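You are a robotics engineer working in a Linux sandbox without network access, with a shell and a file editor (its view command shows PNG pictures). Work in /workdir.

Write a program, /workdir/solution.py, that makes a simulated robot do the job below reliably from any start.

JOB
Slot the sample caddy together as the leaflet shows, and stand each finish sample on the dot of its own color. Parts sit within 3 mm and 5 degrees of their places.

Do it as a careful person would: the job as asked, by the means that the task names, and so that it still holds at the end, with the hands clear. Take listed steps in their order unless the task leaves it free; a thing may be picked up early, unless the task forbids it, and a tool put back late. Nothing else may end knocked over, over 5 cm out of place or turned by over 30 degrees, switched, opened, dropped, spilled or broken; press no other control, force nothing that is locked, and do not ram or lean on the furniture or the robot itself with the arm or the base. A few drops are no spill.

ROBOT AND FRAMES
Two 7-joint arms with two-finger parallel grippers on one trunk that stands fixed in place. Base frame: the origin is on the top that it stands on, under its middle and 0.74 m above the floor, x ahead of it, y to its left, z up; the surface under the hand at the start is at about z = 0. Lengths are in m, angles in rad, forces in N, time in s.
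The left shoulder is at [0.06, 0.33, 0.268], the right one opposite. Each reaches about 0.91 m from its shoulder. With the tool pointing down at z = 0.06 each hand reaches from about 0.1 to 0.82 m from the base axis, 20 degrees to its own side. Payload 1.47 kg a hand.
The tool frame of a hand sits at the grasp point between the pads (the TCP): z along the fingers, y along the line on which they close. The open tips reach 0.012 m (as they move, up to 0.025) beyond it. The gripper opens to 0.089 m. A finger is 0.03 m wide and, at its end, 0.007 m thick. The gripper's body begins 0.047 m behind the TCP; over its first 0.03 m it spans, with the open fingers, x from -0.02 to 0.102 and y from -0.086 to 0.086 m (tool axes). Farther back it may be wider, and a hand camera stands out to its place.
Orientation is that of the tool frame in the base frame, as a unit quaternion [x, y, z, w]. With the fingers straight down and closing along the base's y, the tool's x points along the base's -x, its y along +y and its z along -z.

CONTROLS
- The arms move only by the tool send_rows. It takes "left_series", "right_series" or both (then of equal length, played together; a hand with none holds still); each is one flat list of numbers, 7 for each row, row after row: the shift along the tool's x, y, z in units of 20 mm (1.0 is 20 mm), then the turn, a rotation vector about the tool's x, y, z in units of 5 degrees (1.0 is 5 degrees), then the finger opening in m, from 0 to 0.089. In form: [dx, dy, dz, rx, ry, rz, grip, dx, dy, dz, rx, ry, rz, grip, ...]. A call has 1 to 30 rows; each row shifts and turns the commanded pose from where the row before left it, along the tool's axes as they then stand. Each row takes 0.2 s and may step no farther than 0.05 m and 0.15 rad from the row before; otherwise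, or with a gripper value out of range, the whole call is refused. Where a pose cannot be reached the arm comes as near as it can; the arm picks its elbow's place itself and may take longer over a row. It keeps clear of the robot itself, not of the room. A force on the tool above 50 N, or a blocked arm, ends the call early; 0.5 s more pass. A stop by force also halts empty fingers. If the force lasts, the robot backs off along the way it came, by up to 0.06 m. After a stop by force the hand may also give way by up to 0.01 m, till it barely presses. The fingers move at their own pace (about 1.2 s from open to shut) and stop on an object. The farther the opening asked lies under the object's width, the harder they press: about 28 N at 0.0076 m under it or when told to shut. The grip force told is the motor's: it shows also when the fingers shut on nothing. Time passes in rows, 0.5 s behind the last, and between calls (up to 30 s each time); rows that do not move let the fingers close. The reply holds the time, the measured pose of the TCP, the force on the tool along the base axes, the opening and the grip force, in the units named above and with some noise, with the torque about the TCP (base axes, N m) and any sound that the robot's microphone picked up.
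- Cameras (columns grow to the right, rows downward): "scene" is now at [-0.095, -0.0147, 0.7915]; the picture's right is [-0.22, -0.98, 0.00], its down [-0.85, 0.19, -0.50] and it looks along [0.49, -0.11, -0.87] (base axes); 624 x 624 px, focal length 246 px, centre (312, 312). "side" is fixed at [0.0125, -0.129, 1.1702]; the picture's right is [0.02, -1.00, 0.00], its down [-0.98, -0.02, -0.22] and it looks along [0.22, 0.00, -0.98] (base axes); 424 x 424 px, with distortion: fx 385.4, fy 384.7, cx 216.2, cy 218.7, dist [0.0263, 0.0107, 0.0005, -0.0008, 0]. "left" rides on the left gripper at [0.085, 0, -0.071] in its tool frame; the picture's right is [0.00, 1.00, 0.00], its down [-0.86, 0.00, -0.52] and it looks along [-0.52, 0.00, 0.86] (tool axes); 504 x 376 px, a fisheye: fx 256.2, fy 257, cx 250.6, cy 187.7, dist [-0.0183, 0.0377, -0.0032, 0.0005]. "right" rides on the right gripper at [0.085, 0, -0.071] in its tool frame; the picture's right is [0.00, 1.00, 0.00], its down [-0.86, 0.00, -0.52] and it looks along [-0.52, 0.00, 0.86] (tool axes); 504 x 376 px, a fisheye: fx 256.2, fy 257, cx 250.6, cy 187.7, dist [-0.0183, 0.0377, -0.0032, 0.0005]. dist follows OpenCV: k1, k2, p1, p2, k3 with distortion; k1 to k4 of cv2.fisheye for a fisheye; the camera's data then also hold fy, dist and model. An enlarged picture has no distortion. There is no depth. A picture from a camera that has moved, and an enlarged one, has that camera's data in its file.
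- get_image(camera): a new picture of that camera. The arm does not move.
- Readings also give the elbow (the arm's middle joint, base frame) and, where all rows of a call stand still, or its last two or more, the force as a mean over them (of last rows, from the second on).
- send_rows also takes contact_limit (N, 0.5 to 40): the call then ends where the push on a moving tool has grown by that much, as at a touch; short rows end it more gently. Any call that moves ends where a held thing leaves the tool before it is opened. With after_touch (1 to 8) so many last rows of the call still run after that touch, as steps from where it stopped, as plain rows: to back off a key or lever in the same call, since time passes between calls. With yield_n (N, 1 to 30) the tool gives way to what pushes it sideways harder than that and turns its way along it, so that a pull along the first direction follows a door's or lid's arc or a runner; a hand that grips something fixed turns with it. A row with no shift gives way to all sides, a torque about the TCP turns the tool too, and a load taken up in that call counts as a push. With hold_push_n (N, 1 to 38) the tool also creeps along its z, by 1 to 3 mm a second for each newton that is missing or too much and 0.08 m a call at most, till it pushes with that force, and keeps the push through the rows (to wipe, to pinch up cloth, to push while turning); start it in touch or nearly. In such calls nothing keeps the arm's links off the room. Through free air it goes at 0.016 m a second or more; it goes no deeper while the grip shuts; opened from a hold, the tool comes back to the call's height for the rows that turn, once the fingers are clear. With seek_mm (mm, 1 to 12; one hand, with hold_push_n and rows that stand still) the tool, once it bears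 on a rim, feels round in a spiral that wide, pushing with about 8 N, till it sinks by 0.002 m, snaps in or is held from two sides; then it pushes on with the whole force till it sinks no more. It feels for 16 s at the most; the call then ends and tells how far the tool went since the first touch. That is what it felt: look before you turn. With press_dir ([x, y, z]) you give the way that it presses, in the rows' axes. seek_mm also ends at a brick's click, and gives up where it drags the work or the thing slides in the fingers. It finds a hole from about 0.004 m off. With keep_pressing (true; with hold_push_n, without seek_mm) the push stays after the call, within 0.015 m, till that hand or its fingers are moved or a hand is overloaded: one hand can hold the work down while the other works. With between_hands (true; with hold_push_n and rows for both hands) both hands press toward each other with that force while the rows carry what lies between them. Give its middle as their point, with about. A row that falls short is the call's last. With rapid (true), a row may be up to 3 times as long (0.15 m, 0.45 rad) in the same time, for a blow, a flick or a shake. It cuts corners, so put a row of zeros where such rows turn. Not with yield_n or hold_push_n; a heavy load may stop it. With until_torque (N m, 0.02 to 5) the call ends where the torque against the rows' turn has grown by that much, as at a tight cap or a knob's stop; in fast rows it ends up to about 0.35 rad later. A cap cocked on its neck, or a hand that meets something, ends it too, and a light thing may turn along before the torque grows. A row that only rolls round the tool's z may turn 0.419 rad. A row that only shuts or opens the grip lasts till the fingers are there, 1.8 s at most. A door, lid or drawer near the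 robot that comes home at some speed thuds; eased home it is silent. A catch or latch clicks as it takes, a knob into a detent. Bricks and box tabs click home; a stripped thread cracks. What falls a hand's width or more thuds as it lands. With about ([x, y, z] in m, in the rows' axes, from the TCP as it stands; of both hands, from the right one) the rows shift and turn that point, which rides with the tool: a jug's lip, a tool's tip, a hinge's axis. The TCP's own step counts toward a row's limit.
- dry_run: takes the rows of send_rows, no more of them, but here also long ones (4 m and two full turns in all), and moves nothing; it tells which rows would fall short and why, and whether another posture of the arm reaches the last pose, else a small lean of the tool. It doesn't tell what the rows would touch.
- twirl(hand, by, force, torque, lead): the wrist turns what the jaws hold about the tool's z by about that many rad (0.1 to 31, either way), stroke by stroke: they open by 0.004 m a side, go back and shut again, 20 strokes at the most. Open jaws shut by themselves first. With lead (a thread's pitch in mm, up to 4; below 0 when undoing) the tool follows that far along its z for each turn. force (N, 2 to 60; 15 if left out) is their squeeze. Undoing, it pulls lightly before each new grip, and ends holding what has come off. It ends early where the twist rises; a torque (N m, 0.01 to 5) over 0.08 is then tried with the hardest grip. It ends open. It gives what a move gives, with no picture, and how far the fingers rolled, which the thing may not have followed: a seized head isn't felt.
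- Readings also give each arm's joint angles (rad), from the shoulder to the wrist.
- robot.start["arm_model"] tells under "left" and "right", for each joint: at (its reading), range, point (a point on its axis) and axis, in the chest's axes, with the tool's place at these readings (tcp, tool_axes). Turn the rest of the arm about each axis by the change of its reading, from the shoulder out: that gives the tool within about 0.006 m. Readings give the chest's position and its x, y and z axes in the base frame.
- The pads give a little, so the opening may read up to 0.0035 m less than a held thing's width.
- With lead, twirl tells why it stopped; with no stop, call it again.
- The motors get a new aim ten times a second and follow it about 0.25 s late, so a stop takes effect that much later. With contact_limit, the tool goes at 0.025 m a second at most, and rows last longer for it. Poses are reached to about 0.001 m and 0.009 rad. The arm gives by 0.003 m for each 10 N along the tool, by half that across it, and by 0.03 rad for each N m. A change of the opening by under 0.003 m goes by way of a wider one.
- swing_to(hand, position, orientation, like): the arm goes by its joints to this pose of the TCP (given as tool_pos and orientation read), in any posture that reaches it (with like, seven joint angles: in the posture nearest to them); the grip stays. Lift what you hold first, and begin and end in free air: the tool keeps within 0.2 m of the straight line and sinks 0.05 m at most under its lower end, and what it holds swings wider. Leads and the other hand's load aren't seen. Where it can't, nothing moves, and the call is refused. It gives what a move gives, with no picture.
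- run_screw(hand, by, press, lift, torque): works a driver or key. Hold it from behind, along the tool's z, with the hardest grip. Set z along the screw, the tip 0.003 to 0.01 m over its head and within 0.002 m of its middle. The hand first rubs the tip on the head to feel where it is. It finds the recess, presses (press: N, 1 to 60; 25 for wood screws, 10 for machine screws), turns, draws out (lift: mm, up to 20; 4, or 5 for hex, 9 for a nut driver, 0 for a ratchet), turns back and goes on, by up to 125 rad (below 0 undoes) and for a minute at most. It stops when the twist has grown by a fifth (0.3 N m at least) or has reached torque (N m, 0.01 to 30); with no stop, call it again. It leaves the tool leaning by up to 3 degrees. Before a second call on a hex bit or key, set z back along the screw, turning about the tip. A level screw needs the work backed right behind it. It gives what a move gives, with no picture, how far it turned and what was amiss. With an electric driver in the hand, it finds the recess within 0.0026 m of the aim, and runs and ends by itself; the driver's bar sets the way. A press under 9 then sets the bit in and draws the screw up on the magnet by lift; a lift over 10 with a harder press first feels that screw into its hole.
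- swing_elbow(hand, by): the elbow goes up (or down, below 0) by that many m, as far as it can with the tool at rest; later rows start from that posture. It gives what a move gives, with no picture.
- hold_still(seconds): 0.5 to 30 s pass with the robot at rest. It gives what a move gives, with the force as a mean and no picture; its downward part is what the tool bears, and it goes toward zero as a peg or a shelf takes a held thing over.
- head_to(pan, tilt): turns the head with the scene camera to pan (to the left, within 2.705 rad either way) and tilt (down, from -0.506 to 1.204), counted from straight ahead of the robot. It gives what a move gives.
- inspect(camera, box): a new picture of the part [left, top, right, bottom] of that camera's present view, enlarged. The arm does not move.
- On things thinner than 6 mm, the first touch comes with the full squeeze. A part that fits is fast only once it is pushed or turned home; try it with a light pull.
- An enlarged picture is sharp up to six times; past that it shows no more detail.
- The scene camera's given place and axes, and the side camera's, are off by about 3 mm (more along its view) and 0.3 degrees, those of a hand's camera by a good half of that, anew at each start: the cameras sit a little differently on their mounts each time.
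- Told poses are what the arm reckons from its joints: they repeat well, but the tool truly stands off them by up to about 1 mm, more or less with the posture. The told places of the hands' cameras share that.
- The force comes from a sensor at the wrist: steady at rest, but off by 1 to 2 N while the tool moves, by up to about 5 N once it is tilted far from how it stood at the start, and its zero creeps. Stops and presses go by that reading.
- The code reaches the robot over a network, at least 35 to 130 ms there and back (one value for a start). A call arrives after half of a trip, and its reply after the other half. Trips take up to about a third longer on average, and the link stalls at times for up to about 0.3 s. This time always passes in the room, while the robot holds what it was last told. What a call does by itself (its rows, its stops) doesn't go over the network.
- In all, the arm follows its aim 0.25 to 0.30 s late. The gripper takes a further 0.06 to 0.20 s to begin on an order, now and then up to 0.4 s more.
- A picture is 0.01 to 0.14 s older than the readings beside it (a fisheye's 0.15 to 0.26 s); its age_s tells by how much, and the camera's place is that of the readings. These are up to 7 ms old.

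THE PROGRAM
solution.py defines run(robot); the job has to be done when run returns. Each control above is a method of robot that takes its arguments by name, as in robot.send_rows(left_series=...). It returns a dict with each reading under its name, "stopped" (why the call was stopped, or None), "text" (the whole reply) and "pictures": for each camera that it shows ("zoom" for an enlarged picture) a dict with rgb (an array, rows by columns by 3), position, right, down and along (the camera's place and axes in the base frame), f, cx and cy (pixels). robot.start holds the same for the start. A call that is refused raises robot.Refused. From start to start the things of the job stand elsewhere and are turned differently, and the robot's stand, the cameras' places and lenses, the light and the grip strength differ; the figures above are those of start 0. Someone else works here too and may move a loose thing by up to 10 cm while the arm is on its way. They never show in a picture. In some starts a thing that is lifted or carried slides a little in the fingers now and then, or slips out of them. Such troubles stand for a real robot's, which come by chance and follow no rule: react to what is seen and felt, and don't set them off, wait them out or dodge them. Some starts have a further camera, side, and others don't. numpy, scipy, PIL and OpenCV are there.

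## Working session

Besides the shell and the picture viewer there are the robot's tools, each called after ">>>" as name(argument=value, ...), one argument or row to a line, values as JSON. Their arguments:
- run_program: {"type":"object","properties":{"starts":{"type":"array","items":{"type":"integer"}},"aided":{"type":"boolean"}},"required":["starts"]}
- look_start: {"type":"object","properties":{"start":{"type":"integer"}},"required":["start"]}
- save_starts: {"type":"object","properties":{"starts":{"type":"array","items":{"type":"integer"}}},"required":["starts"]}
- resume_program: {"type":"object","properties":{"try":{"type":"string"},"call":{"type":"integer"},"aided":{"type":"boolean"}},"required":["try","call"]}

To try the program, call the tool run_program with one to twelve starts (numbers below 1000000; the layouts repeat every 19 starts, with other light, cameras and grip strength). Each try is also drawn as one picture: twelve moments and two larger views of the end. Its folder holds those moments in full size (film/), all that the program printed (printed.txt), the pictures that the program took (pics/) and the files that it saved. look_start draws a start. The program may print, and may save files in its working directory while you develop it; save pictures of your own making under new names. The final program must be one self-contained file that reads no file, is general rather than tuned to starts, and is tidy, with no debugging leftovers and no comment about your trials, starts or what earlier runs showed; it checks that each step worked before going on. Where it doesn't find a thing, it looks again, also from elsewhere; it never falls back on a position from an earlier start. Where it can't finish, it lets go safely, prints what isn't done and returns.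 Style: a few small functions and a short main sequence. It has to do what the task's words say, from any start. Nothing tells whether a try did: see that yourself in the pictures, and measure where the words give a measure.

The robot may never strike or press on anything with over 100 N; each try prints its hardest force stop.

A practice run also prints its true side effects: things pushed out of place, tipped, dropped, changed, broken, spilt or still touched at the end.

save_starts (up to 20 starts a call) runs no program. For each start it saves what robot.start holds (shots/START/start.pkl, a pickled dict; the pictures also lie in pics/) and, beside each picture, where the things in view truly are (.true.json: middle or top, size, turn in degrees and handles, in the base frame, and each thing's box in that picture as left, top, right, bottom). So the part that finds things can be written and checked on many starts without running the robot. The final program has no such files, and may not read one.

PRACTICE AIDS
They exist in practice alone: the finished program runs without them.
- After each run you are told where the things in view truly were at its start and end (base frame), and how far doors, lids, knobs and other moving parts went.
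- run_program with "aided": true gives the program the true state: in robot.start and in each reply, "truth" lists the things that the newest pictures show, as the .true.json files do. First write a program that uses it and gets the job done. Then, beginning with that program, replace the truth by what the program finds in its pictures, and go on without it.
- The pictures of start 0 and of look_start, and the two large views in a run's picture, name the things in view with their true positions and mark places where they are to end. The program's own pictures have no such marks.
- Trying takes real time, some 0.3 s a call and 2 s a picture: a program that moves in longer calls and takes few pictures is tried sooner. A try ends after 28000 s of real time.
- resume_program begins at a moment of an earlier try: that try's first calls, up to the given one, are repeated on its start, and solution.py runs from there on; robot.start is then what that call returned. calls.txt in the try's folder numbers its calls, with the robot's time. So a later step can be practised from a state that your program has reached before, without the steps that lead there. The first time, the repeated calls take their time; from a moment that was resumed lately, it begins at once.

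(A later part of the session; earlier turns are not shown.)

```bash
cd /workdir; cat src/p1_geometry.py src/p2_vision.py
```

```text
"""Slot the sample caddy together and stand each finish sample on the dot of its own color.

The scene camera finds the bench and the parts, a hand camera measures each part and its place
by fitting their edges, and a box model of the arms keeps every move clear of the room.
A pose is a 4 x 4 matrix in the robot's base frame; lengths are in m unless marked as mm.
"""
import copy
import itertools
from contextlib import suppress
from dataclasses import dataclass, field, replace

import cv2
import numpy as np
from scipy import ndimage
from scipy.optimize import linear_sum_assignment
from scipy.sparse.csgraph import dijkstra
from scipy.spatial.transform import Rotation

MM = 0.001
DEG = np.pi / 180
RANDOM = np.random.default_rng(0)
inv, norm = np.linalg.inv, np.linalg.norm


class Failed(Exception):
    """A step did not work."""


def retry(times, step, *arguments):
    for _ in range(times - 1):
        with suppress(Failed):
            return step(*arguments)
    return step(*arguments)


# ---------------------------------------------------------------- poses

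def pose(x=0.0, y=0.0, z=0.0, rx=0.0, ry=0.0, rz=0.0):
    """A shift and a rotation vector as a pose; arrays give a stack of poses."""
    v = np.stack(np.broadcast_arrays(x, y, z, rx, ry, rz), -1).astype(float)
    T = np.tile(np.eye(4), v.shape[:-1] + (1, 1))
    T[..., :3, :3] = Rotation.from_rotvec(v[..., 3:].reshape(-1, 3)).as_matrix().reshape(v.shape[:-1] + (3, 3))
    T[..., :3, 3] = v[..., :3]
    return T


def vector(T):
    """The shift and rotation vector of a pose or a stack of poses."""
    turn = Rotation.from_matrix(T[..., :3, :3].reshape(-1, 3, 3)).as_rotvec()
    return np.concatenate([T[..., :3, 3], turn.reshape(T.shape[:-2] + (3,))], -1)


def grid(**ranges):
    """All poses whose named freedoms run from -limit to limit, each given as (limit, step)."""
    axes = [np.arange(-round(limit / step), round(limit / step) + 1) * step for limit, step in ranges.values()]
    return pose(**{name: values.ravel() for name, values in zip(ranges, np.meshgrid(*axes))})


def apply(T, points):
    return points @ np.swapaxes(T[..., :3, :3], -1, -2) + T[..., None, :3, 3]


def unit(v):
    return v / np.maximum(norm(v, axis=-1, keepdims=True), 1e-12)


def heading(T):
    return np.arctan2(T[1, 0], T[0, 0])


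def apart(A, B):
    return norm(A[..., :3, 3] - B[..., :3, 3], axis=-1)


# ---------------------------------------------------------------- boxes: what is in the way of an arm or of a view

@dataclass
class Boxes:
    """Rounded boxes: the poses of their middles, and rows of three half sizes and a radius."""
    T: np.ndarray
    size: np.ndarray

    def __getitem__(self, which):
        return Boxes(self.T[..., which, :, :], self.size[which])

    def __add__(self, other):
        return Boxes(np.concatenate([self.T, other.T], -3), np.vstack([self.size, other.size]))

    def at(self, T):
        return Boxes(T[..., None, :, :] @ self.T, self.size)

    def grown(self, by):
        return Boxes(self.T, self.size + [0, 0, 0, by])

    def lowest(self):
        return (self.T[..., 2, 3] - (abs(self.T[..., 2, :3]) * self.size[:, :3]).sum(-1) - self.size[:, 3]).min(-1)

    def hide(self, eye, points):
        """Which points lie in or behind one of the boxes, seen from the eye."""
        rays, middles = points - eye, self.T[:, :3, 3] - eye
        aside = (middles ** 2).sum(1) - np.maximum(unit(rays) @ middles.T, 0) ** 2
        i, j = np.nonzero(aside < (norm(self.size[:, :3], axis=1) + self.size[:, 3]) ** 2)
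        start, way = (np.einsum("nki,nk->ni", self.T[j, :3, :3], v) for v in (-middles[j], rays[i]))
        half = self.size[j, :3] + self.size[j, 3:]
        ends = (np.stack([-half, half]) - start) / (way + 1e-12)
        hit = (ends.min(0).max(1, initial=0) < ends.max(0).min(1, initial=1)) & (abs(start) > half).any(1)
        return np.bincount(i[hit], minlength=len(points)) > 0

    def gap(self, others, far=0.05):
        """For each of a stack of placings, at least how far these boxes are from the others."""
        local = apply(inv(others.T), self.T[:, None, :, :3, 3])
        rough = norm(np.maximum(abs(local) - others.size[:, None, :3], 0), axis=-1) - others.size[:, None, 3]
        row, j, i = np.nonzero(rough - norm(self.size[:, :3], axis=1) - self.size[:, 3] < far)
        other = np.broadcast_to(others.T, self.T.shape[:1] + others.T.shape[-3:])[row, j]
        between, a, b, gaps = inv(self.T[row, i]) @ other, self.size[i], others.size[j], []
        for T, own, foreign in ((between, a, b), (inv(between), b, a)):
            clear = abs(T[:, :3, 3]) - own[:, :3] - (abs(T[:, :3, :3]) * foreign[:, None, :3]).sum(-1)
            gaps.append(norm(np.maximum(clear, 0), axis=1) + np.minimum(clear.max(1), 0))
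        least = np.full(len(self.T), far)
        np.minimum.at(least, row, np.maximum(*gaps) - a[:, 3] - b[:, 3])
        return least


def boxes(*rows, radius=0.0):
    """Boxes from rows of x0, x1, y0, y1, z0, z1 in mm, the rounding included."""
    ends = np.reshape(rows, (-1, 3, 2)) * MM
    halves = np.maximum(np.ptp(ends, axis=2) / 2 - radius * MM, 0)
    return Boxes(pose(*ends.mean(2).T), np.c_[halves, np.full(len(ends), radius * MM)])


def beads(a, b, radius):
    """A row of balls from a to b (mm)."""
    middles = np.linspace(a, b, 1 + int(np.ceil(norm(np.subtract(a, b)) / radius)))
    return boxes(*np.repeat(middles, 2, 1) + np.tile([-radius, radius], 3), radius=radius)


def joined(several):
    return sum(several, boxes())


# ---------------------------------------------------------------- shapes of the parts

@dataclass
class Prism:
    """An outline (mm) in the x-y plane of `frame`, drawn out along z from `low` to `high`.

    The rows of `rim` tell how far outward and endward the two faces at its rims are turned."""
    outline: list
    low: float
    high: float
    frame: np.ndarray = field(default_factory=pose)
    rim: tuple = ((1, 0), (0, 1))

    def at(self, T):
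        return replace(self, frame=T @ self.frame)

    def edges(self, step):
        """Rows of point, tangent and the normals of both faces."""
        corners, low, high = np.array(self.outline) * MM, self.low * MM, self.high * MM
        sides = np.roll(corners, -1, 0) - corners
        normals = np.c_[unit(sides)[:, ::-1] * [1, -1], np.zeros(len(sides))]
        rows = []
        for i, (a, side) in enumerate(zip(corners, sides)):
            for end, way in ((low, -1), (high, 1)):
                rows += line([*a, end], [*(a + side), end], *unit(np.dot(self.rim, [normals[i], [0, 0, way]])), step)
            rows += line([*a, low], [*a, high], normals[i - 1], normals[i], step)
        return moved(np.array(rows), self.frame)

    def hides(self, T, eye, points):
        """Which points this solid, standing at T, hides from the eye."""
        into = inv(T @ self.frame)
        eye = apply(into, eye[None])[0]
        ray = apply(into, points) - eye
        ends = (np.array([self.low + 0.1, self.high - 0.1]) * MM - eye[2]) / (ray[:, 2:] + 1e-12)
        enter = np.maximum(ends.min(1), 0)[:, None]
        leave = np.minimum(ends.max(1), 1 - 0.8 * MM / norm(ray, axis=1))[:, None]
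        corner = np.array(self.outline) * MM - eye[:2]
        side = np.roll(corner, -1, 0) - corner
        det = ray[:, :1] * side[:, 1] - ray[:, 1:2] * side[:, 0] + 1e-15
        along = (corner[:, 0] * side[:, 1] - corner[:, 1] * side[:, 0]) / det
        share = (corner[:, 0] * ray[:, 1:2] - corner[:, 1] * ray[:, :1]) / det
        crosses = (share >= 0) & (share < 1)
        through = (crosses & (along > enter) & (along < leave)).any(1)
        return (enter < leave)[:, 0] & (through | ((crosses & (along < enter)).sum(1) % 2 == 1))


def line(a, b, normal_a, normal_b, step):
    a, b = np.array(a), np.array(b)
    count = max(1, round(norm(b - a) / step))
    return [[a + (b - a) * (i + 0.5) / count, unit(b - a), normal_a, normal_b] for i in range(count)]


def moved(edges, T):
    out = edges @ np.swapaxes(T[..., None, :3, :3], -1, -2)
    out[..., 0, :] += T[..., None, :3, 3]
    return out


def rectangle(x0, x1, y0, y1):
    return [(x0, y0), (x1, y0), (x1, y1), (x0, y1)]


def circle(radius):
    return [(radius * np.cos(t), radius * np.sin(t)) for t in np.arange(0, 360, 10) * DEG]


def mirrored(half):
    return half + [(-x, z) for x, z in reversed(half)]


def notch(x, mouth, way):
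    """A chamfered notch in the edge at the height `mouth`, cut upward (way 1) or downward (-1)."""
    half = [(5.9, 0), (3.4, 2.5), (3.4, 25)]
    return [(x + way * side * dx, mouth + way * dz) for side, run in ((-1, half), (1, half[::-1])) for dx, dz in run]


@dataclass(eq=False)
class Shape:
    """A kind of thing: solids and marks for the cameras, boxes for the planner."""
    name: str
    solids: list
    boxes: Boxes
    step: float
    symmetry: int = 2
    marks: list = field(default_factory=list)

    def __post_init__(self):
        rows = [solid.edges(self.step) for solid in self.solids]
        for mark in self.marks:
            for a, b in zip(np.array(mark) * MM, np.roll(mark, -1, 0) * MM):
                rows.append(line([*a, 0], [*b, 0], [0, 0, 1], [0, 0, 1], self.step))
        self.edges = np.vstack(rows)
        self.turns = pose(rz=np.arange(self.symmetry) * 2 * np.pi / self.symmetry)


def core(shape, scale):
    """Points about the shape's first box, at that share of its half sizes."""
    box = shape.boxes[0]
    return apply(box.T, np.array(list(itertools.product([-scale, 0, scale], repeat=3))) * box.size[:3])


UPRIGHT = pose(rx=np.pi / 2)
SLOTS_Y = (-96, -32, 32, 96)
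SIDES_X = (55, -55)
DOTS = [(x, y) for x in (27.5, -27.5) for y in (64, 0, -64)]
BASE_TOP = 20 * MM
COMB = notch(32, 0, 1) + notch(96, 0, 1) + [(110.5, 0), (113, 2.5), (113, 50)]
TABBED = [(16, 0), (16, -8), (18, -10), (38, -10), (40, -8), (40, 0), (72, 0), (72, 47.5), (69.5, 50)]

DIVIDER = Shape("short divider", [Prism(mirrored(TABBED + notch(55, 50, -1) + notch(0, 50, -1)[:3]), -3, 3, UPRIGHT)],
                boxes((-72, 72, -3, 3, -10, 50)), 1.5 * MM)
LONG_SIDE = Shape("long side", [Prism(mirrored(COMB), -3, 3, UPRIGHT)], boxes((-113, 113, -3, 3, 0, 50)), 1.5 * MM)
HANDLE = Shape("handle panel", [Prism(mirrored(COMB + [(78, 50), (58, 115), (51, 122), (40, 125)]), -3, 3, UPRIGHT)],
               boxes((-113, 113, -3, 3, 0, 50), (-53, 53, -3, 3, 50, 125))
               + joined(boxes((-25, 0, -3, 3, 0, 72)).at(pose(rz=turn) @ pose(0.078, 0, 0.05, ry=-17 * DEG)) for turn in (0, np.pi)),
               1.5 * MM)
CLIP = Shape("corner clip", [Prism(rectangle(-11.5, 11.5, -11.5, 11.5), 0, 22)],
             boxes((-11.5, 11.5, -11.5, 11.5, 0, 22)), MM, 4)
SAMPLE = Shape("finish sample", [Prism(circle(22.5), 2, 78, rim=((1, 0), (1, 1)))]
               + [Prism(circle(20.5), low, low + 3, rim=((1, 1), (0, 1))) for low in (0, 77)],
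               joined(boxes((-16, 16, -16, 16, 0, 80)).at(pose(rz=turn * DEG)) for turn in (0, 30, 60)), 3 * MM, 12)
SAMPLE.turns = np.vstack([SAMPLE.turns, pose(z=0.08, rx=np.pi) @ SAMPLE.turns])
BASE = Shape("base", [Prism(rectangle(-84, 84, -125, 125), -17, 0)], boxes((-84, 84, -125, 125, -20, 0)), 3 * MM,
             marks=[rectangle(x - 12.5, x + 12.5, y - 3.4, y + 3.4) for x in (-28, 28) for y in SLOTS_Y])
BOARDS = (DIVIDER, LONG_SIDE, HANDLE)
ATTITUDES = {CLIP: [pose(), pose(0.011, 0, 0.0115, ry=-np.pi / 2), pose(z=0.022, ry=np.pi)],
             SAMPLE: [pose(), pose(0.04, 0, 0.0225, ry=-np.pi / 2)]}


@dataclass(eq=False)
class Thing:
    """A thing of some shape at the pose T, and the colors that its top has shown."""
    shape: Shape
    T: np.ndarray
    colors: list = field(default_factory=list)

    @property
    def color(self):
        return np.nanmedian(self.colors, 0)

    @property
    def boxes(self):
        return self.shape.boxes.at(self.T)

    @property
    def middle(self):
        return self.boxes.T[0, :3, 3]

    @property
    def top(self):
        """The middle of a clip's or a sample's upper side."""
        return pose(*self.middle + [0, 0, 0.011 if self.shape is CLIP else 0.0225 if self.tipped else 0.04])

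    @property
    def tipped(self):
        """By how many quarter turns it has fallen over."""
        return round(np.arccos(np.clip(self.T[2, 2], -1, 1)) / (np.pi / 2))

    @property
    def is_lying_board(self):
        return self.shape in BOARDS and self.tipped > 0


def filled_rack(name, length, width, boards):
    """A rack with boards (shape, y, z in mm) standing in it, as one shape; its first box is the rack's own."""
    held = [Thing(shape, pose(0, y * MM, z * MM)) for shape, y, z in boards]
    solids = [Prism(rectangle(-length, length, -width, width), 0, 24)] + [board.shape.solids[0].at(board.T) for board in held]
    block = boxes((-length, length, -width, width, 0, 24))
    return Shape(name, solids, joined([block] + [board.boxes for board in held]), 3 * MM), held


RACKS = [filled_rack("divider rack", 60, 78, [(DIVIDER, y, 16) for y in (-60, -20, 20, 60)]),
         filled_rack("panel rack", 80, 63, [(LONG_SIDE, 45, 6), (LONG_SIDE, 0, 6), (HANDLE, -45, 6)])]


# ---------------------------------------------------------------- pictures

class Picture:
    """A picture with its camera's place and lens; `mount` corrects the told place."""

    def __init__(self, data, mount=np.eye(4)):
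        self.data = data
        axes = np.array([data[name] for name in ("right", "down", "along")]).T
        self.T = pose(*data["position"], *Rotation.from_matrix(axes).as_rotvec()) @ mount
        self.size = np.array(data["rgb"].shape[1::-1])
        self.mat, self.screens = np.zeros(3), boxes()
        self.fisheye = data.get("model") == "fisheye"
        self.rgb = cv2.GaussianBlur(np.asarray(data["rgb"], np.float32) + 25, (0, 0), 0.6)

    @property
    def eye(self):
        return self.T[:3, 3]

    def project(self, points):
        data = self.data
        v = (points - self.eye) @ self.T[:3, :3]
        if self.fisheye:
            radius = np.maximum(np.hypot(v[..., 0], v[..., 1]), 1e-9)
            angle = np.arctan2(radius, v[..., 2])
            scale = angle * np.polyval([*data["dist"][::-1], 1], angle ** 2) / radius
        else:
            scale = 1 / np.maximum(v[..., 2], 1e-6)
        return v[..., :2] * scale[..., None] * [data["f"], data.get("fy", data["f"])] + [data["cx"], data["cy"]]

    def shows(self, uv):
        inside = ((uv > 4) & (uv < self.size - 4)).all(-1)
        return inside & (norm(uv - self.size / 2, axis=-1) < 0.53 * self.size[0]) if self.fisheye else inside

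    def sees(self, points, screens):
        """Which points lie in the picture and are not hidden by the boxes `screens`."""
        seen = self.shows(self.project(points))
        seen[seen] = ~screens.hide(self.eye, points[seen])
        return seen

    def colors(self, uv):
        """The colors at the pixel positions uv."""
        flat = np.clip(uv.reshape(-1, 2) - 0.5, -10, 9000).astype(np.float32)
        rows = np.resize(flat, (len(flat) // 1000 + 1, 1000, 2))
        values = cv2.remap(self.rgb, rows, None, cv2.INTER_LINEAR, borderMode=cv2.BORDER_REPLICATE)
        return values.reshape(-1, 3)[:len(flat)].reshape(uv.shape[:-1] + (3,))

    def tones(self, uv):
        return np.log(self.colors(uv))


# ---------------------------------------------------------------- fitting a shape to the edges in pictures

NUDGE = 1e-5


def facing(picture, edges):
    """Which edges are turned to the camera, and which of them are marks or part of the outline."""
    view = unit(picture.eye - edges[..., 0, :])
    along, first, second = (np.einsum("...i,...i", edges[..., k, :], view) for k in (1, 2, 3))
    bend = np.einsum("...i,...i", edges[..., 2, :], edges[..., 3, :])
    front = (np.maximum(first, second) > 0) & (abs(along) < 0.985)
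    outline = front & ((first * second < 0) | (bend > 0.9999))
    return outline | (front & (bend < 0.9)), outline


def front_edges(picture, shape, T):
    """The edges of a shape at T that it does not itself hide from the camera."""
    edges = moved(shape.edges, T)
    keep, _ = facing(picture, edges)
    for solid in shape.solids:
        keep[keep] = ~solid.hides(T, picture.eye, edges[keep, 0])
    return shape.edges[keep]


def in_view(picture, screens, edges, T):
    return edges[picture.sees(apply(T, edges[:, 0]), screens)]


def edge_pixels(picture, edges, T):
    """Where the edges lie in the picture, their normals there, and the pixels per m."""
    points = apply(T, edges[:, 0])
    uv = picture.project(points)
    tangent = unit(picture.project(apply(T, edges[:, 0] + 0.1 * MM * edges[:, 1])) - uv)
    return uv, tangent[..., ::-1] * [1, -1], picture.data["f"] / norm(points - picture.eye, axis=-1)


def nearest_edges(picture, uv, normal, reach):
    """Along each normal, the offset (px) of the best color step within `reach` px, and its strength."""
    half = int(np.ceil(reach.max())) + 2
    steps = np.arange(-half, half + 1)
    across = uv[:, None] + normal[:, None] * steps[:, None]
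    profile = np.mean([picture.colors(across + k * normal[:, None, ::-1] * [1, -1]) for k in (-1, 0, 1)], 0)
    strength = norm(np.gradient(profile, axis=1) / profile.mean(1, keepdims=True), axis=-1)
    peaks = (strength >= np.roll(strength, 1, 1)) & (strength > np.roll(strength, -1, 1))
    peaks &= abs(steps) <= reach[:, None]
    best = np.argmax(peaks * np.sqrt(strength) * (1 - 0.6 * (steps / reach[:, None]) ** 2), 1).clip(1, 2 * half - 1)
    rows = np.arange(len(uv))
    before, at, after = (strength[rows, best + k] for k in (-1, 0, 1))
    return steps[best] + 0.5 * (before - after) / np.minimum(before - 2 * at + after, -1e-9), at * peaks[rows, best]


def doubt(x=0.0, y=0.0, z=0.0, rx=0.0, ry=0.0, rz=0.0):
    """Likely errors of a pose, given in mm and degrees."""
    return np.maximum([x * MM, y * MM, z * MM, rx * DEG, ry * DEG, rz * DEG], 1e-6)


def rest_doubt(thing, shift, turn, slack=0):
    """Likely errors of a resting thing: a shift along the bench, a turn about the vertical and, unless it can be
    propped on something, little else."""
    vertical = abs(thing.T[2, :3]) > 0.7
    slack = 3 if thing.tipped and thing.shape is not CLIP else slack
    return doubt(*np.where(vertical, 1.5 * slack, shift), *np.where(vertical, turn, slack))


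@dataclass
class Fit:
    """A fitted pose. Of its outline, the part `shown` is in view, and of that, `share` was found."""
    T: np.ndarray
    share: float = 0.0
    shown: float = 0.0
    closeness: float = 0.0
    mount: np.ndarray = None

    @property
    def score(self):
        return self.share * min(1, self.shown / 0.5)


def misses(picture, edges, poses, reach):
    """How far (px) the picture's edges lie from those at the first pose, the slopes toward the others, and weights."""
    uv, normal, scale = edge_pixels(picture, edges, poses[0])
    pixels = np.maximum(reach * scale, 2.0)
    miss, strength = nearest_edges(picture, uv, normal, pixels)
    slope = ((picture.project(apply(poses[1:], edges[:, 0])) - uv) * normal).sum(-1).T / NUDGE
    return miss, slope, np.clip(strength / 0.03 - 0.7, 0, 1) / (1 + (2.5 * miss / pixels) ** 2)


def refine(views, shape, T, spread, reach, mount_spread=None):
    """Fit the pose T to the edges in views (picture, screens), looking `reach` m to either side.

    The first view counts as it is and the others may be off a little; with `mount_spread`, all are off alike."""
    shared = mount_spread is not None
    spread = np.r_[spread, mount_spread if shared else doubt(), np.tile(doubt(0.5, 0.5, 0.5), len(views) - 1)]
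    columns = [np.r_[:6, np.arange(6, 12) + (0 if shared else 6 * k)] for k in range(len(views))]
    change, nudges = np.zeros(len(spread)), np.vstack([np.zeros(12), NUDGE * np.eye(12)])
    for step, reach in enumerate(np.geomspace(reach, 0.3 * MM, 8)):
        poses = [picture.T @ inv(picture.T @ pose(*(change[own] + nudges).T[6:])) @ T @ pose(*(change[own] + nudges).T[:6])
                 for (picture, _), own in zip(views, columns)]
        if step % 4 == 0:
            front = [front_edges(picture, shape, at[0]) for (picture, _), at in zip(views, poses)]
            visible = [in_view(*view, edges, at[0]) for view, edges, at in zip(views, front, poses)]
        if sum(map(len, visible)) < 20:
            return Fit(T)
        stiffness, pull, weights = np.diag(spread ** -2), -change / spread ** 2, []
        for (picture, _), edges, at, own in zip(views, visible, poses, columns):
            if len(edges):
                miss, slope, weight = misses(picture, edges, at, reach)
                stiffness[np.ix_(own, own)] += slope.T * weight @ slope
                pull[own] += slope.T * weight @ miss
                weights += list(weight)
        change += np.linalg.solve(stiffness, pull)
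    outline, whole = (np.concatenate([facing(view[0], moved(edges, at[0]))[1] for view, edges, at in zip(views, some, poses)])
                      for some in (visible, front))
    share = np.sum(np.array(weights)[outline] > 0.35) / (1 + outline.sum())
    return Fit(T @ pose(*change[:6]), share, outline.sum() / (1 + whole.sum()), np.mean(weights), pose(*change[6:12]))


def edge_scores(picture, edges, poses, blur):
    """For each pose, how well the edges that face the camera lie on color steps, from 0 to 1."""
    scores = []
    for stack in np.array_split(poses, 1 + len(poses) * len(edges) // 200000):
        uv, normal, scale = edge_pixels(picture, edges, stack)
        gap = normal * np.maximum(blur * scale, 1.2)[..., None]
        step = norm(picture.tones(uv + gap) - picture.tones(uv - gap), axis=-1)
        counted, _ = facing(picture, moved(edges, stack))
        scores.append((np.tanh(step / 0.25) * picture.shows(uv) * counted).sum(-1) / (1 + counted.sum(-1)))
    return np.concatenate(scores)


def locate(views, shape, poses, blur, spread):
    """Score the poses, which lie close together, refine the best few, and return the best fit."""
    middle, scores, fits = poses[len(poses) // 2], np.zeros(len(poses)), []
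    for picture, screens in views:
        edges = in_view(picture, screens, front_edges(picture, shape, middle), middle)
        if len(edges):
            scores += len(edges) * edge_scores(picture, edges[::1 + len(edges) // 150], poses, blur)
    corners = apply(poses, core(shape, 1))
    for _ in range(4):
        best = np.argmax(scores)
        fits.append(refine(views, shape, poses[best], spread, max(2 * blur, 2 * MM)))
        scores[abs(corners - corners[best]).max((1, 2)) < max(2.5 * blur, 3 * MM)] = -1
    return max(fits, key=lambda fit: fit.closeness)


def track(views, shape, T, poses, spread):
    """Fit a thing at T; unless that fits well, or about as well as any, find it among the poses."""
    fit = refine(views, shape, T, spread, 2 * MM)
    if fit.share > 0.88:
        return fit
    other = locate(views, shape, poses, 1.2 * MM, spread)
    return other if other.closeness > 1.1 * fit.closeness else fit
```

```bash
cd /workdir; cat src/p3_arm.py src/p4_bench.py
```

```text
# ---------------------------------------------------------------- an arm: its model and its moves

# The right arm's links with all joints at zero, from the shoulder: link, from, to, radius (mm).
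LINKS = [(0, (0, 0, -258), (0, 0, -258), 66), (0, (-68, 0, -228), (-68, 0, -228), 28),
         (0, (0, 0, -210), (0, 0, -110), 52),
         (1, (0, 0, -55), (0, 0, -55), 52), (1, (0, -5, 0), (0, 30, 0), 55),
         (2, (0, 90, 0), (0, 80, 80), 53), (2, (0, 40, 120), (0, 0, 160), 53),
         (3, (0, 0, 205), (52, 15, 293), 53), (3, (52, -30, 293), (52, -30, 293), 51),
         (4, (52, -80, 293), (-25, -80, 370), 51), (4, (-25, -40, 370), (-25, -40, 370), 51),
         (4, (-25, 0, 370), (-25, 0, 465), 49), (5, (-25, -20, 505), (-25, -60, 570), 42),
         (5, (-25, -55, 605), (-25, -50, 636), 42), (6, (-25, 0, 636), (-101, 0, 625), 47),
         (6, (-101, 0, 665), (-101, 0, 705), 44)]
BODY = (boxes((-26, 26, -52, 52, -85, -47), (-33, 33, -52, 52, -125, -85), radius=8)
        + boxes((-38, 38, -50, 50, -160, -115), radius=20) + boxes((-57, -30, -14, 14, -121, -82)))
CAMERA = boxes((74, 111, -14, 14, -99, -65), (55, 80, -7, 7, -114, -88), (30, 55, -7, 7, -130, -104))
POST = (boxes((-50, 50, -50, 50, -30, 40), radius=30) + boxes((-35, 35, -30, 30, 0, 80), (-145, 78, -29, 29, 70, 112))
        + boxes((-27, 27, -18, 18, 0, 660)).at(pose(-0.017, 0, 0.1, ry=-13 * DEG))
        + boxes((-200, -125, -40, 40, 700, 860)))
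WRAPS = np.arange(7) % 2 == 0


def tip_reach(opening):
    """How far the finger tips reach past the tool point."""
    return np.interp(opening, [0.024, 0.045, 0.060, 0.089], [0.025, 0.024, 0.022, 0.012])


def fingers(opening):
    pad, tip = opening / MM / 2, tip_reach(opening) / MM
    out, back = (np.interp(opening, [0.006, 0.024, 0.045, 0.060, 0.089], values)
                 for values in ([57, 65, 73, 79, 87], [-34, -38, -44, -50, -60]))
    middle = (pad + 16 + out) / 2
    rows = np.array([(-15.5, 15.5, pad, pad + 7, tip - 9, tip), (-15.5, 15.5, pad, pad + 13, tip - 42, tip - 9),
                     (-15, 15, pad, pad + 21, -55, tip - 42), (-9, 9, pad, middle, -70, tip - 46),
                     (-8, 8, middle, out, back - 38, (tip - 46 + back) / 2)])
    return boxes(*rows, *rows * [1, 1, -1, -1, 1, 1])


def shortest_path(postures, is_free):
    """The postures, by number, that lead from the first to the second along free joint lines."""
    cost = (norm((postures[:, None] - postures) * [1, 1, 0.8, 0.8, 0.4, 0.5, 0.2], axis=-1) + 0.2) ** 1.1
    checked = set()
    for _ in range(120):
        total, towards = dijkstra(cost, indices=1, return_predecessors=True)
        if np.isinf(total[0]):
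            break
        path = [0]
        while path[-1] != 1:
            path.append(towards[path[-1]])
        for i, j in set(zip(path, path[1:])) - checked:
            if not is_free(np.linspace(postures[i], postures[j], 2 + int(cost[i, j] / 0.05))):
                cost[i, j] = cost[j, i] = np.inf
                break
            checked.add((i, j))
        else:
            return path[1:]
    return []


class Arm:
    """One arm: its kinematics, its shape and its commanded pose."""

    def __init__(self, robot, hand):
        self.robot, self.hand = robot, hand
        self.reading, self.load, self.mount, self.dead_ends = robot.start, None, np.eye(4), np.zeros((0, 7))
        model = robot.start["arm_model"][hand]
        chest = pose(*robot.start["chest position"])
        chest[:3, :3] = np.transpose(robot.start["chest axes"])
        self.limits = np.array(model["range"]).T
        self.set_axes(unit(np.array(model["axis"]) @ chest[:3, :3].T), apply(chest, np.array(model["point"])))
        self.opening, self.aim = self.gap, pose(*self.tool[:3, 3])
        self.aim[:3, :3] = chest[:3, :3] @ Rotation.from_matrix(model["tool_axes"]).inv().as_matrix()
        self.lens = Picture(robot.start["pictures"][hand])
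        self.camera = inv(self.aim) @ self.lens.T
        home = self.frames(-np.array(model["at"]))
        self.tool_home = home[7] @ self.aim
        self.set_axes(*self.joint_lines(home))
        side = np.array([1, -1 if hand == "left" else 1, 1])
        parts = [(link, beads(a * side, b * side, radius)) for link, a, b, radius in LINKS]
        self.balls = joined(part for _, part in parts).at(pose(*self.points[0]))
        self.link = np.concatenate([[link] * len(part.size) for link, part in parts])
        self.pool = self.random_postures(4000)
        self.pool_tools = self.tool_at(self.pool)

    # kinematics

    def set_axes(self, axes, points):
        self.axes, self.points, self.twists = axes, points, np.zeros((7, 4, 4))
        self.twists[:, :3, :3] = np.cross(np.eye(3), axes[:, None])
        self.twists[:, :3, 3] = np.cross(points, axes)

    def frames(self, q):
        """How each link has moved at the joint angles q."""
        angle = q[..., None, None]
        turns = np.eye(4) + np.sin(angle) * self.twists + (1 - np.cos(angle)) * (self.twists @ self.twists)
        start = np.broadcast_to(np.eye(4), q.shape[:-1] + (4, 4))
        return np.stack(list(itertools.accumulate(np.moveaxis(turns, -3, 0), np.matmul, initial=start)), -3)

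    def joint_lines(self, frames):
        axes, points = (np.einsum("...kij,kj->...ki", frames[..., :7, :3, :3], v) for v in (self.axes, self.points))
        return axes, points + frames[..., :7, :3, 3]

    def tool_at(self, q):
        return self.frames(q)[..., 7, :, :] @ self.tool_home

    def solve(self, targets, q, steps):
        """Step the postures q toward the tool poses by the least joint motion; also tell which arrived."""
        for _ in range(steps):
            frames = self.frames(q)
            tool, (axes, points) = frames[:, 7] @ self.tool_home, self.joint_lines(frames)
            jacobian = np.concatenate([np.cross(axes, tool[:, None, :3, 3] - points), axes], -1)
            error = np.c_[(targets - tool)[..., :3, 3], vector(targets @ inv(tool))[:, 3:]]
            change = (jacobian @ np.linalg.solve(jacobian.mT @ jacobian + 1e-4 * np.eye(6), error[..., None]))[..., 0]
            q = q + change / np.maximum(1, abs(change).max(1, keepdims=True) / 0.6)
        return q, norm(error, axis=1) < 0.002

    def random_postures(self, count):
        """Postures with the elbow up and the tool about downward."""
        q = RANDOM.uniform([-2.6, -1.3, -1.3, 0.7, -0.6, -0.5, -3], [2.9, 1.1, 1.3, 2.9, 0.6, 0.5, 3], (count, 7))
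        q[:, 5] += np.pi - q[:, 1] - q[:, 3]
        return q.clip(*self.limits)

    def hand_boxes(self, opening, load=None):
        """The gripper, and what it holds, in the tool's frame."""
        return BODY + CAMERA + fingers(opening) + (load.boxes if load else boxes())

    def arm_boxes(self, q):
        return Boxes(self.frames(q)[..., self.link, :, :] @ self.balls.T, self.balls.size)

    def boxes_at(self, q, loaded=True):
        return self.arm_boxes(q) + self.hand_boxes(self.gap, self.load if loaded else None).at(self.tool_at(q))

    def sight(self, q):
        """A stand-in for the picture that the hand camera would take in the posture q."""
        picture = copy.copy(self.lens)
        picture.T = self.tool_at(q) @ self.camera
        return picture

    def clearance(self, q, hand, obstacles):
        """For each posture, how far the arm is from the obstacles, and it and its hand from itself."""
        balls = self.arm_boxes(q)
        far_end = balls[self.link > 4] + hand.at(self.tool_at(q))
        return np.minimum(balls[self.link > 1].gap(obstacles), far_end.gap(balls[self.link < 3].grown(0.006)))

    # planning

    def postures_for(self, paths, hand, obstacles, seeds=10):
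        """For each path of tool poses, the best posture to start it from, and its cost (inf for none)."""
        distance = apart(paths[:, :1], self.pool_tools) + RANDOM.uniform(0, 0.12, (len(paths), len(self.pool)))
        q = self.pool[np.argsort(distance, 1)[:, :seeds]]
        q[:, 0] = self.q
        targets = np.repeat(paths, seeds, 0)
        q, good = self.solve(targets[:, 0], q.reshape(-1, 7), 14)
        track = [np.where(WRAPS, (q + np.pi) % (2 * np.pi) - np.pi, q)]
        for step in range(1, paths.shape[1]):
            q, arrived = self.solve(targets[:, step], track[-1], 3)
            track.append(q)
            good &= arrived
        track = np.stack(track, 1)
        slack = np.minimum(track - self.limits[0], self.limits[1] - track).min((1, 2))
        motion = abs(np.diff(track, axis=1)).max(2, initial=0).sum(1)
        good &= (slack > 0.06) & (motion < 0.1 + 7 * apart(targets[:, 0], targets[:, -1]))
        gap = np.zeros(len(track))
        if good.any():
            checked = track[good][:, np.unique(np.linspace(0, paths.shape[1] - 1, 3).astype(int))]
            gap[good] = self.clearance(checked.reshape(-1, 7), hand, obstacles).reshape(len(checked), -1).min(1)
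        cost = (0.06 / np.maximum(gap, MM) + 0.2 / np.clip(slack, 0.01, 0.4) + 0.5 * motion
                + 0.3 * abs(track[:, 0, [2, 4]]).sum(1) + 0.1 * norm(track[:, 0] - self.q, axis=1)
                + 100 * (norm(track[:, :1] - self.dead_ends, axis=-1) < 0.5).sum(1))
        cost = np.where(good & (gap > 8 * MM), cost, np.inf).reshape(-1, seeds)
        return track[:, 0].reshape(-1, seeds, 7)[np.arange(len(paths)), cost.argmin(1)], cost.min(1)

    def room_left(self, q, obstacles, height):
        """For each posture, how far the arm and its hand are from the obstacles, and the hand above that height."""
        hand = self.hand_boxes(self.gap, self.load)
        placed = hand.at(self.tool_at(q))
        return np.min([self.clearance(q, hand, obstacles), placed.gap(obstacles), placed.lowest() - height], 0)

    def route(self, goal, obstacles, height):
        """Postures that lead to the goal along straight joint lines, clear of the obstacles and above that height."""
        def gaps(q):
            return self.room_left(q, obstacles, height)

        ends = np.array([self.q, goal])
        for count, spread, margin in [(400, 0.1, 0.03)] + 4 * [(60, 0.6, 0.03)] + 8 * [(60, 0.4, 0.02)]:
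            need = min(margin, gaps(ends).min() - 2 * MM)
            near = ends[0] + RANDOM.choice([0, 0, 0.25, 0.5, 0.75, 1, 1], (count, 1)) * (ends[1] - ends[0])
            near += RANDOM.normal(size=(count, 7)) * RANDOM.uniform(spread, spread + 0.7, (count, 1))
            nodes = np.vstack([near, self.random_postures(count // 4)]).clip(*self.limits + [[0.1], [-0.1]])
            nodes = np.vstack([ends, nodes[gaps(nodes) > margin]])
            if path := shortest_path(nodes, lambda q: gaps(q).min() >= need):
                return nodes[path]
        raise Failed(f"the {self.hand} arm finds no free way")

    # readings and moves

    @property
    def q(self):
        return np.array(self.reading[f"{self.hand}_joint angles"])

    @property
    def gap(self):
        return self.reading[f"{self.hand}_finger_gap"]

    @property
    def tool(self):
        turn = Rotation.from_quat(self.reading[f"{self.hand}_orientation"]).as_rotvec()
        return pose(*self.reading[f"{self.hand}_tool_pos"], *turn)

    def call(self, control, **arguments):
        try:
            self.reading = getattr(self.robot, control)(**arguments)
        except self.robot.Refused as refusal:
            raise Failed(f"{control} was refused: {refusal}") from None
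        return self.reading

    def swing(self, q):
        """Go to the posture q along the straight joint line, in legs that keep the tool's way flat."""
        way = self.tool_at(np.linspace(self.q, q, 11))
        bulge = way[:, :3, 3] - np.linspace(way[0, :3, 3], way[-1, :3, 3], 11)
        if norm(bulge, axis=1).max() > 0.15 or way[:, 2, 3].min() < way[[0, -1], 2, 3].min() - 0.03:
            self.swing((self.q + q) / 2)
            return self.swing(q)
        for _ in range(2):
            self.call("swing_to", hand=self.hand, position=way[-1, :3, 3].tolist(), like=q.tolist(),
                      orientation=Rotation.from_matrix(way[-1, :3, :3]).as_quat().tolist())
            self.aim = way[-1]
            if self.reading["stopped"] or apart(self.aim, self.tool) > 5 * MM:
                self.aim = self.tool
                raise Failed(f"the {self.hand} arm did not arrive: {self.reading['stopped']}")
            if apart(self.arm_boxes(q).T, self.arm_boxes(self.q).T).max() < 0.01:
                return

    def move(self, *targets, opening=None, step=0.03, **options):
        """Go through the tool poses in straight lines. Returns why the move was stopped, if it was."""
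        self.opening = self.opening if opening is None else opening
        rows = []
        for target in targets or [self.aim]:
            change = vector(inv(self.aim) @ target)
            count = int(np.clip(np.ceil(max(norm(change[:3]) / step, norm(change[3:]) / 0.13)), 1, 30 // max(1, len(targets))))
            way = self.aim @ pose(*np.outer(change, np.linspace(0, 1, count + 1)))
            rows += [[*row, self.opening] for row in vector(inv(way[:-1]) @ way[1:]) / np.repeat([0.02, 5 * DEG], 3)]
            self.aim = target
        self.call("send_rows", **{f"{self.hand}_series": np.ravel(rows).tolist()}, **options)
        if self.reading["stopped"] or apart(self.aim, self.tool) > 3 * MM:
            self.aim = self.tool
        return self.reading["stopped"]

    def press(self, rows, **options):
        """Press straight down with a steady force for some rows, then ease off."""
        if not self.move(*[self.aim] * rows, hold_push_n=10, press_dir=(-self.aim[2, :3]).tolist(), **options):
            self.aim = pose(z=-0.004) @ self.tool
            self.move(pose(z=0.004) @ self.aim)

# ---------------------------------------------------------------- finding the bench, the base and the parts

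LEAFLET_LEAN = 30 * DEG


def lattice(x0, x1, y0, y1, step, z=0.0):
    return np.stack(np.broadcast_arrays(np.arange(x0, x1, step)[:, None], np.arange(y0, y1, step), z), -1)


def commonest_tone(picture, points, screens):
    """The color that most of the points in view have."""
    points = points.reshape(-1, 3)
    tones = picture.tones(picture.project(points[picture.sees(points, screens)]))
    tones = tones[::1 + len(tones) // 300]
    hues = tones - tones.mean(1, keepdims=True)
    alike = norm(hues[:, None] - hues, axis=-1) < 0.05
    return np.median(tones[alike[np.argmax(alike.sum(1))]], 0) if len(tones) else np.zeros(3)


def tint(picture, points):
    """The colors at the points, taken against the mat's: free of the camera's cast and exposure."""
    return picture.tones(picture.project(points)) - picture.mat


def off_mat(picture, points):
    change = tint(picture, points)
    light = change.mean(-1)
    return (norm(change - light[..., None], axis=-1) > 0.085) | (light < -0.7) | (light > 0.5)


def find_bench(picture, screens):
    """The mat's pose, points all over it, and boxes for the walls around it and for the leaflet on it."""
    cells = lattice(-0.4, 1.2, -1.2, 1.2, 0.004)
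    mat = picture.sees(cells.reshape(-1, 3), POST).reshape(cells.shape[:2]) & ~off_mat(picture, cells)
    pieces, _ = ndimage.label(ndimage.binary_opening(mat, np.ones((11, 11))))
    points = cells[(pieces > 0) & (np.bincount(pieces.ravel())[pieces] > 800)]
    if len(points) < 10000:
        raise Failed("the bench is not in view")
    middle, size, angle = cv2.minAreaRect(points[:, :2].astype(np.float32))
    T, (x, y) = pose(*middle, rz=((angle + 45) % 90 - 45) * DEG), np.sort(size) / 2
    cells = lattice(-x, x, -y, y, 0.004)
    points = apply(T, cells.reshape(-1, 3))
    covered = (off_mat(picture, points) & picture.sees(points, screens)).reshape(cells.shape[:2])
    pieces, _ = ndimage.label(ndimage.binary_opening(covered, np.ones((25, 25))))
    walls = boxes(*np.array([(x + 0.005, 2, -2, 2, 0, 2), (-2, 2, y + 0.005, 2, 0, 2), (-2, 2, -2, -y - 0.005, 0, 0.25)]) / MM)
    for piece in set(pieces[-5]) - {0}:
        foot = int(np.median(np.argmax(pieces == piece, 0)[pieces[-5] == piece]))
        edge = cells[foot + 5, pieces[foot + 5] == piece, 1] / MM
        walls += boxes((-8, 300, edge.min() - 5, edge.max() + 5, -50, 315)).at(pose(cells[foot, 0, 0], ry=LEAFLET_LEAN))
    return T, points.reshape(cells.shape), walls.at(T)


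def find_base(picture, screens, bench, ground):
    """The light, warm board of the base's size, fitted to its outline, slots and dots."""
    cells = ground + [0, 0, BASE_TOP]
    color = tint(picture, cells)
    wood = ((color[..., 0] - color[..., 2] > 0.55) & (color.mean(-1) > 0)).astype(np.float32)
    patch, turns, scores = lattice(-0.18, 0.181, -0.18, 0.181, 0.004), np.arange(-90, 90, 3) * DEG, []
    for turn in turns:
        beyond = (abs(apply(pose(rz=-turn), patch)[..., :2]) - BASE.boxes.size[0, :2]).max(-1)
        scores.append(cv2.filter2D(wood, -1, np.where(beyond < 0, 1.0, -1.0 * (beyond < 0.02))))
    turn, row, column = np.unravel_index(np.argmax(scores), np.shape(scores))
    poses = (pose(*cells[row, column], rz=heading(bench) + turns[turn])
             @ grid(x=(0.008, 0.002), y=(0.008, 0.002), rz=(3 * DEG, DEG)))
    return locate([(picture, screens)], BASE, poses, 3 * MM, doubt(5, 5, 0, 0, 0, 2))


def disc_color(picture, screens, T):
    """The color of a level disc at T, a dot or the top of a sample; NaN unless all of it is in view."""
    points = apply(T, lattice(-0.01, 0.011, -0.01, 0.011, 0.004).reshape(-1, 3))
    return np.median(tint(picture, points), 0) if picture.sees(points, screens).all() else np.full(3, np.nan)


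def clip_attitude(picture, screens, clip):
    """A clip's pose as its upper face tells it: plain when upright, one notch on its side, a cross upside down."""
    sides = clip.top @ pose(rz=np.angle(((clip.T[0, :3] + 1j * clip.T[1, :3]) ** 4).sum()) / 4 + np.arange(4) * np.pi / 2)
    points = apply(sides, lattice(0.005, 0.0085, -0.007, 0.0075, 0.001).reshape(-1, 3))
    if not picture.sees(points.reshape(-1, 3), screens).all():
        return clip.T
    strips = tint(picture, points).reshape(4, 4, 15, 3)
    notched = norm(strips[:, :, 6:9].mean(2) - strips[:, :, [0, 14]].mean(2), axis=-1).max(1) > 0.28
    return pose(z=-clip.top[2, 3]) @ sides[notched.argmax()] @ ATTITUDES[CLIP][min(notched.sum(), 2)]


def is_gone(picture, screens, thing):
    """Whether the picture shows mat where the thing should be."""
    points = apply(thing.T, core(thing.shape, 0.5))
    return np.mean(picture.sees(points, screens) & ~off_mat(picture, points)) > 0.7


def stands_out(picture, screens, shape, T):
    """Whether there is mostly mat around a thing at T, as far as known things do not hide it."""
    edges = moved(shape.edges, T)
    middle = apply(T, core(shape, 0))[0]
    outline = edges[facing(picture, edges)[1], 0]
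    ring = outline + unit(outline - middle) * 0.012
    ring = ring[picture.sees(on_bench(picture, ring), screens)]
    return np.sum(~off_mat(picture, ring)) >= 0.45 * len(ring)


def on_bench(picture, points):
    """Where the rays to the points meet the bench."""
    return picture.eye + (points - picture.eye) * picture.eye[2] / (picture.eye[2] - points[:, 2:])


def search(picture, screens, shape, rests, ground):
    """A few fits of the shape, in one of the attitudes `rests`, to what is neither mat nor known."""
    inner = core(shape, 0.6)
    middle = apply(rests[0], inner).mean(0)
    spots = ground.reshape(-1, 3) + middle
    spots = spots[picture.shows(picture.project(spots)) & off_mat(picture, spots)]
    spots = spots[picture.sees(on_bench(picture, spots), screens) & picture.sees(spots, screens)]
    poses, fits = (pose(*(spots - middle).T)[:, None] @ rests).reshape(-1, 4, 4), []
    poses = poses[off_mat(picture, apply(poses, inner)).mean(1) > 0.85]
    if len(poses):
        scores = edge_scores(picture, shape.edges[::1 + len(shape.edges) // 400], poses, 2.5 * MM)
        while len(fits) < 4 and scores.max() > 0:
            T = poses[np.argmax(scores)]
            scores[apart(poses, T) < 0.012] = -1
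            spread = rest_doubt(Thing(shape, T), 4, 8 if shape in ATTITUDES else 1)
            fits.append(refine([(picture, screens)], shape, T, spread, 4 * MM))
    return sorted(fits, key=lambda fit: -fit.score)


def is_plywood(picture, points):
    """Which points show the face of a board: it is yellower than the base and the racks."""
    red, green, blue = np.moveaxis(tint(picture, points), -1, 0)
    return (red - green > 0.17) & (green - blue > red - green) & (green - blue < 1.8 * (red - green))


def without(picture, things):
    """The picture with these things painted out."""
    picture = copy.deepcopy(picture)
    for thing in things:
        outline = cv2.convexHull(picture.project(apply(thing.T, thing.shape.edges[:, 0])).astype(np.int32))
        cv2.fillConvexPoly(picture.rgb, outline, np.exp(picture.mat).tolist())
    return picture


def swarm(pictures, shape, near):
    """The pose of a board that lies or leans about the point `near`.

    A swarm of random poses closes in on those that have plywood inside their outline and none outside."""
    def plywood(points):
        return sum(is_plywood(picture, points) for picture in pictures)

    rim, middle = shape.edges[shape.edges[:, 3, 1] > 0.9], pose(z=0.025)
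    rim = moved(rim[::len(rim) // 40], inv(middle)) * [1, 0, 1]
    spots = near * [1, 1, 0] + RANDOM.uniform([-0.2, -0.2, 0], [0.2, 0.2, 0.1], (200000, 3))
    spots = spots[np.argsort(-plywood(spots))[:8000]]
    roll, pitch, yaw = RANDOM.normal([np.pi / 2, 0, 0], [0.7, 0.3, 10], (len(spots), 3)).T
    poses = pose(*spots.T, rz=yaw) @ pose(ry=pitch) @ pose(rx=roll)
    for size in np.geomspace(12, 1.5, 14):
        inside, outside = (plywood(apply(poses, rim[:, 0] + way * size * MM * rim[:, 2])).mean(1) for way in (-1, 1))
        best = poses[np.argsort(outside / 2 - inside)[:60]]
        steps = RANDOM.normal(size=(60, 40, 6)) * doubt(*size * np.array([0.6, 0.6, 0.6, 1, 0.4, 0.4]))
        poses = (best[:, None] @ pose(*np.moveaxis(steps, -1, 0)) @ pose(ry=np.arange(40) * np.pi)).reshape(-1, 4, 4)
    return best[0] @ inv(middle)


def find_board(views, shape, near, known):
    """The best of a few fits of a fallen board, apart from the known things."""
    pictures = [without(picture, [thing for thing in known if thing.shape in BOARDS]) for picture, _ in views]
    along, spread = grid(x=(0.03, 0.002)), doubt(3, 3, 3, 3, 3, 3)
    fits = [locate(views, shape, swarm(pictures, shape, near) @ along, 2 * MM, spread) for _ in range(3)]
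    return max(fits, key=lambda fit: fit.closeness)
```

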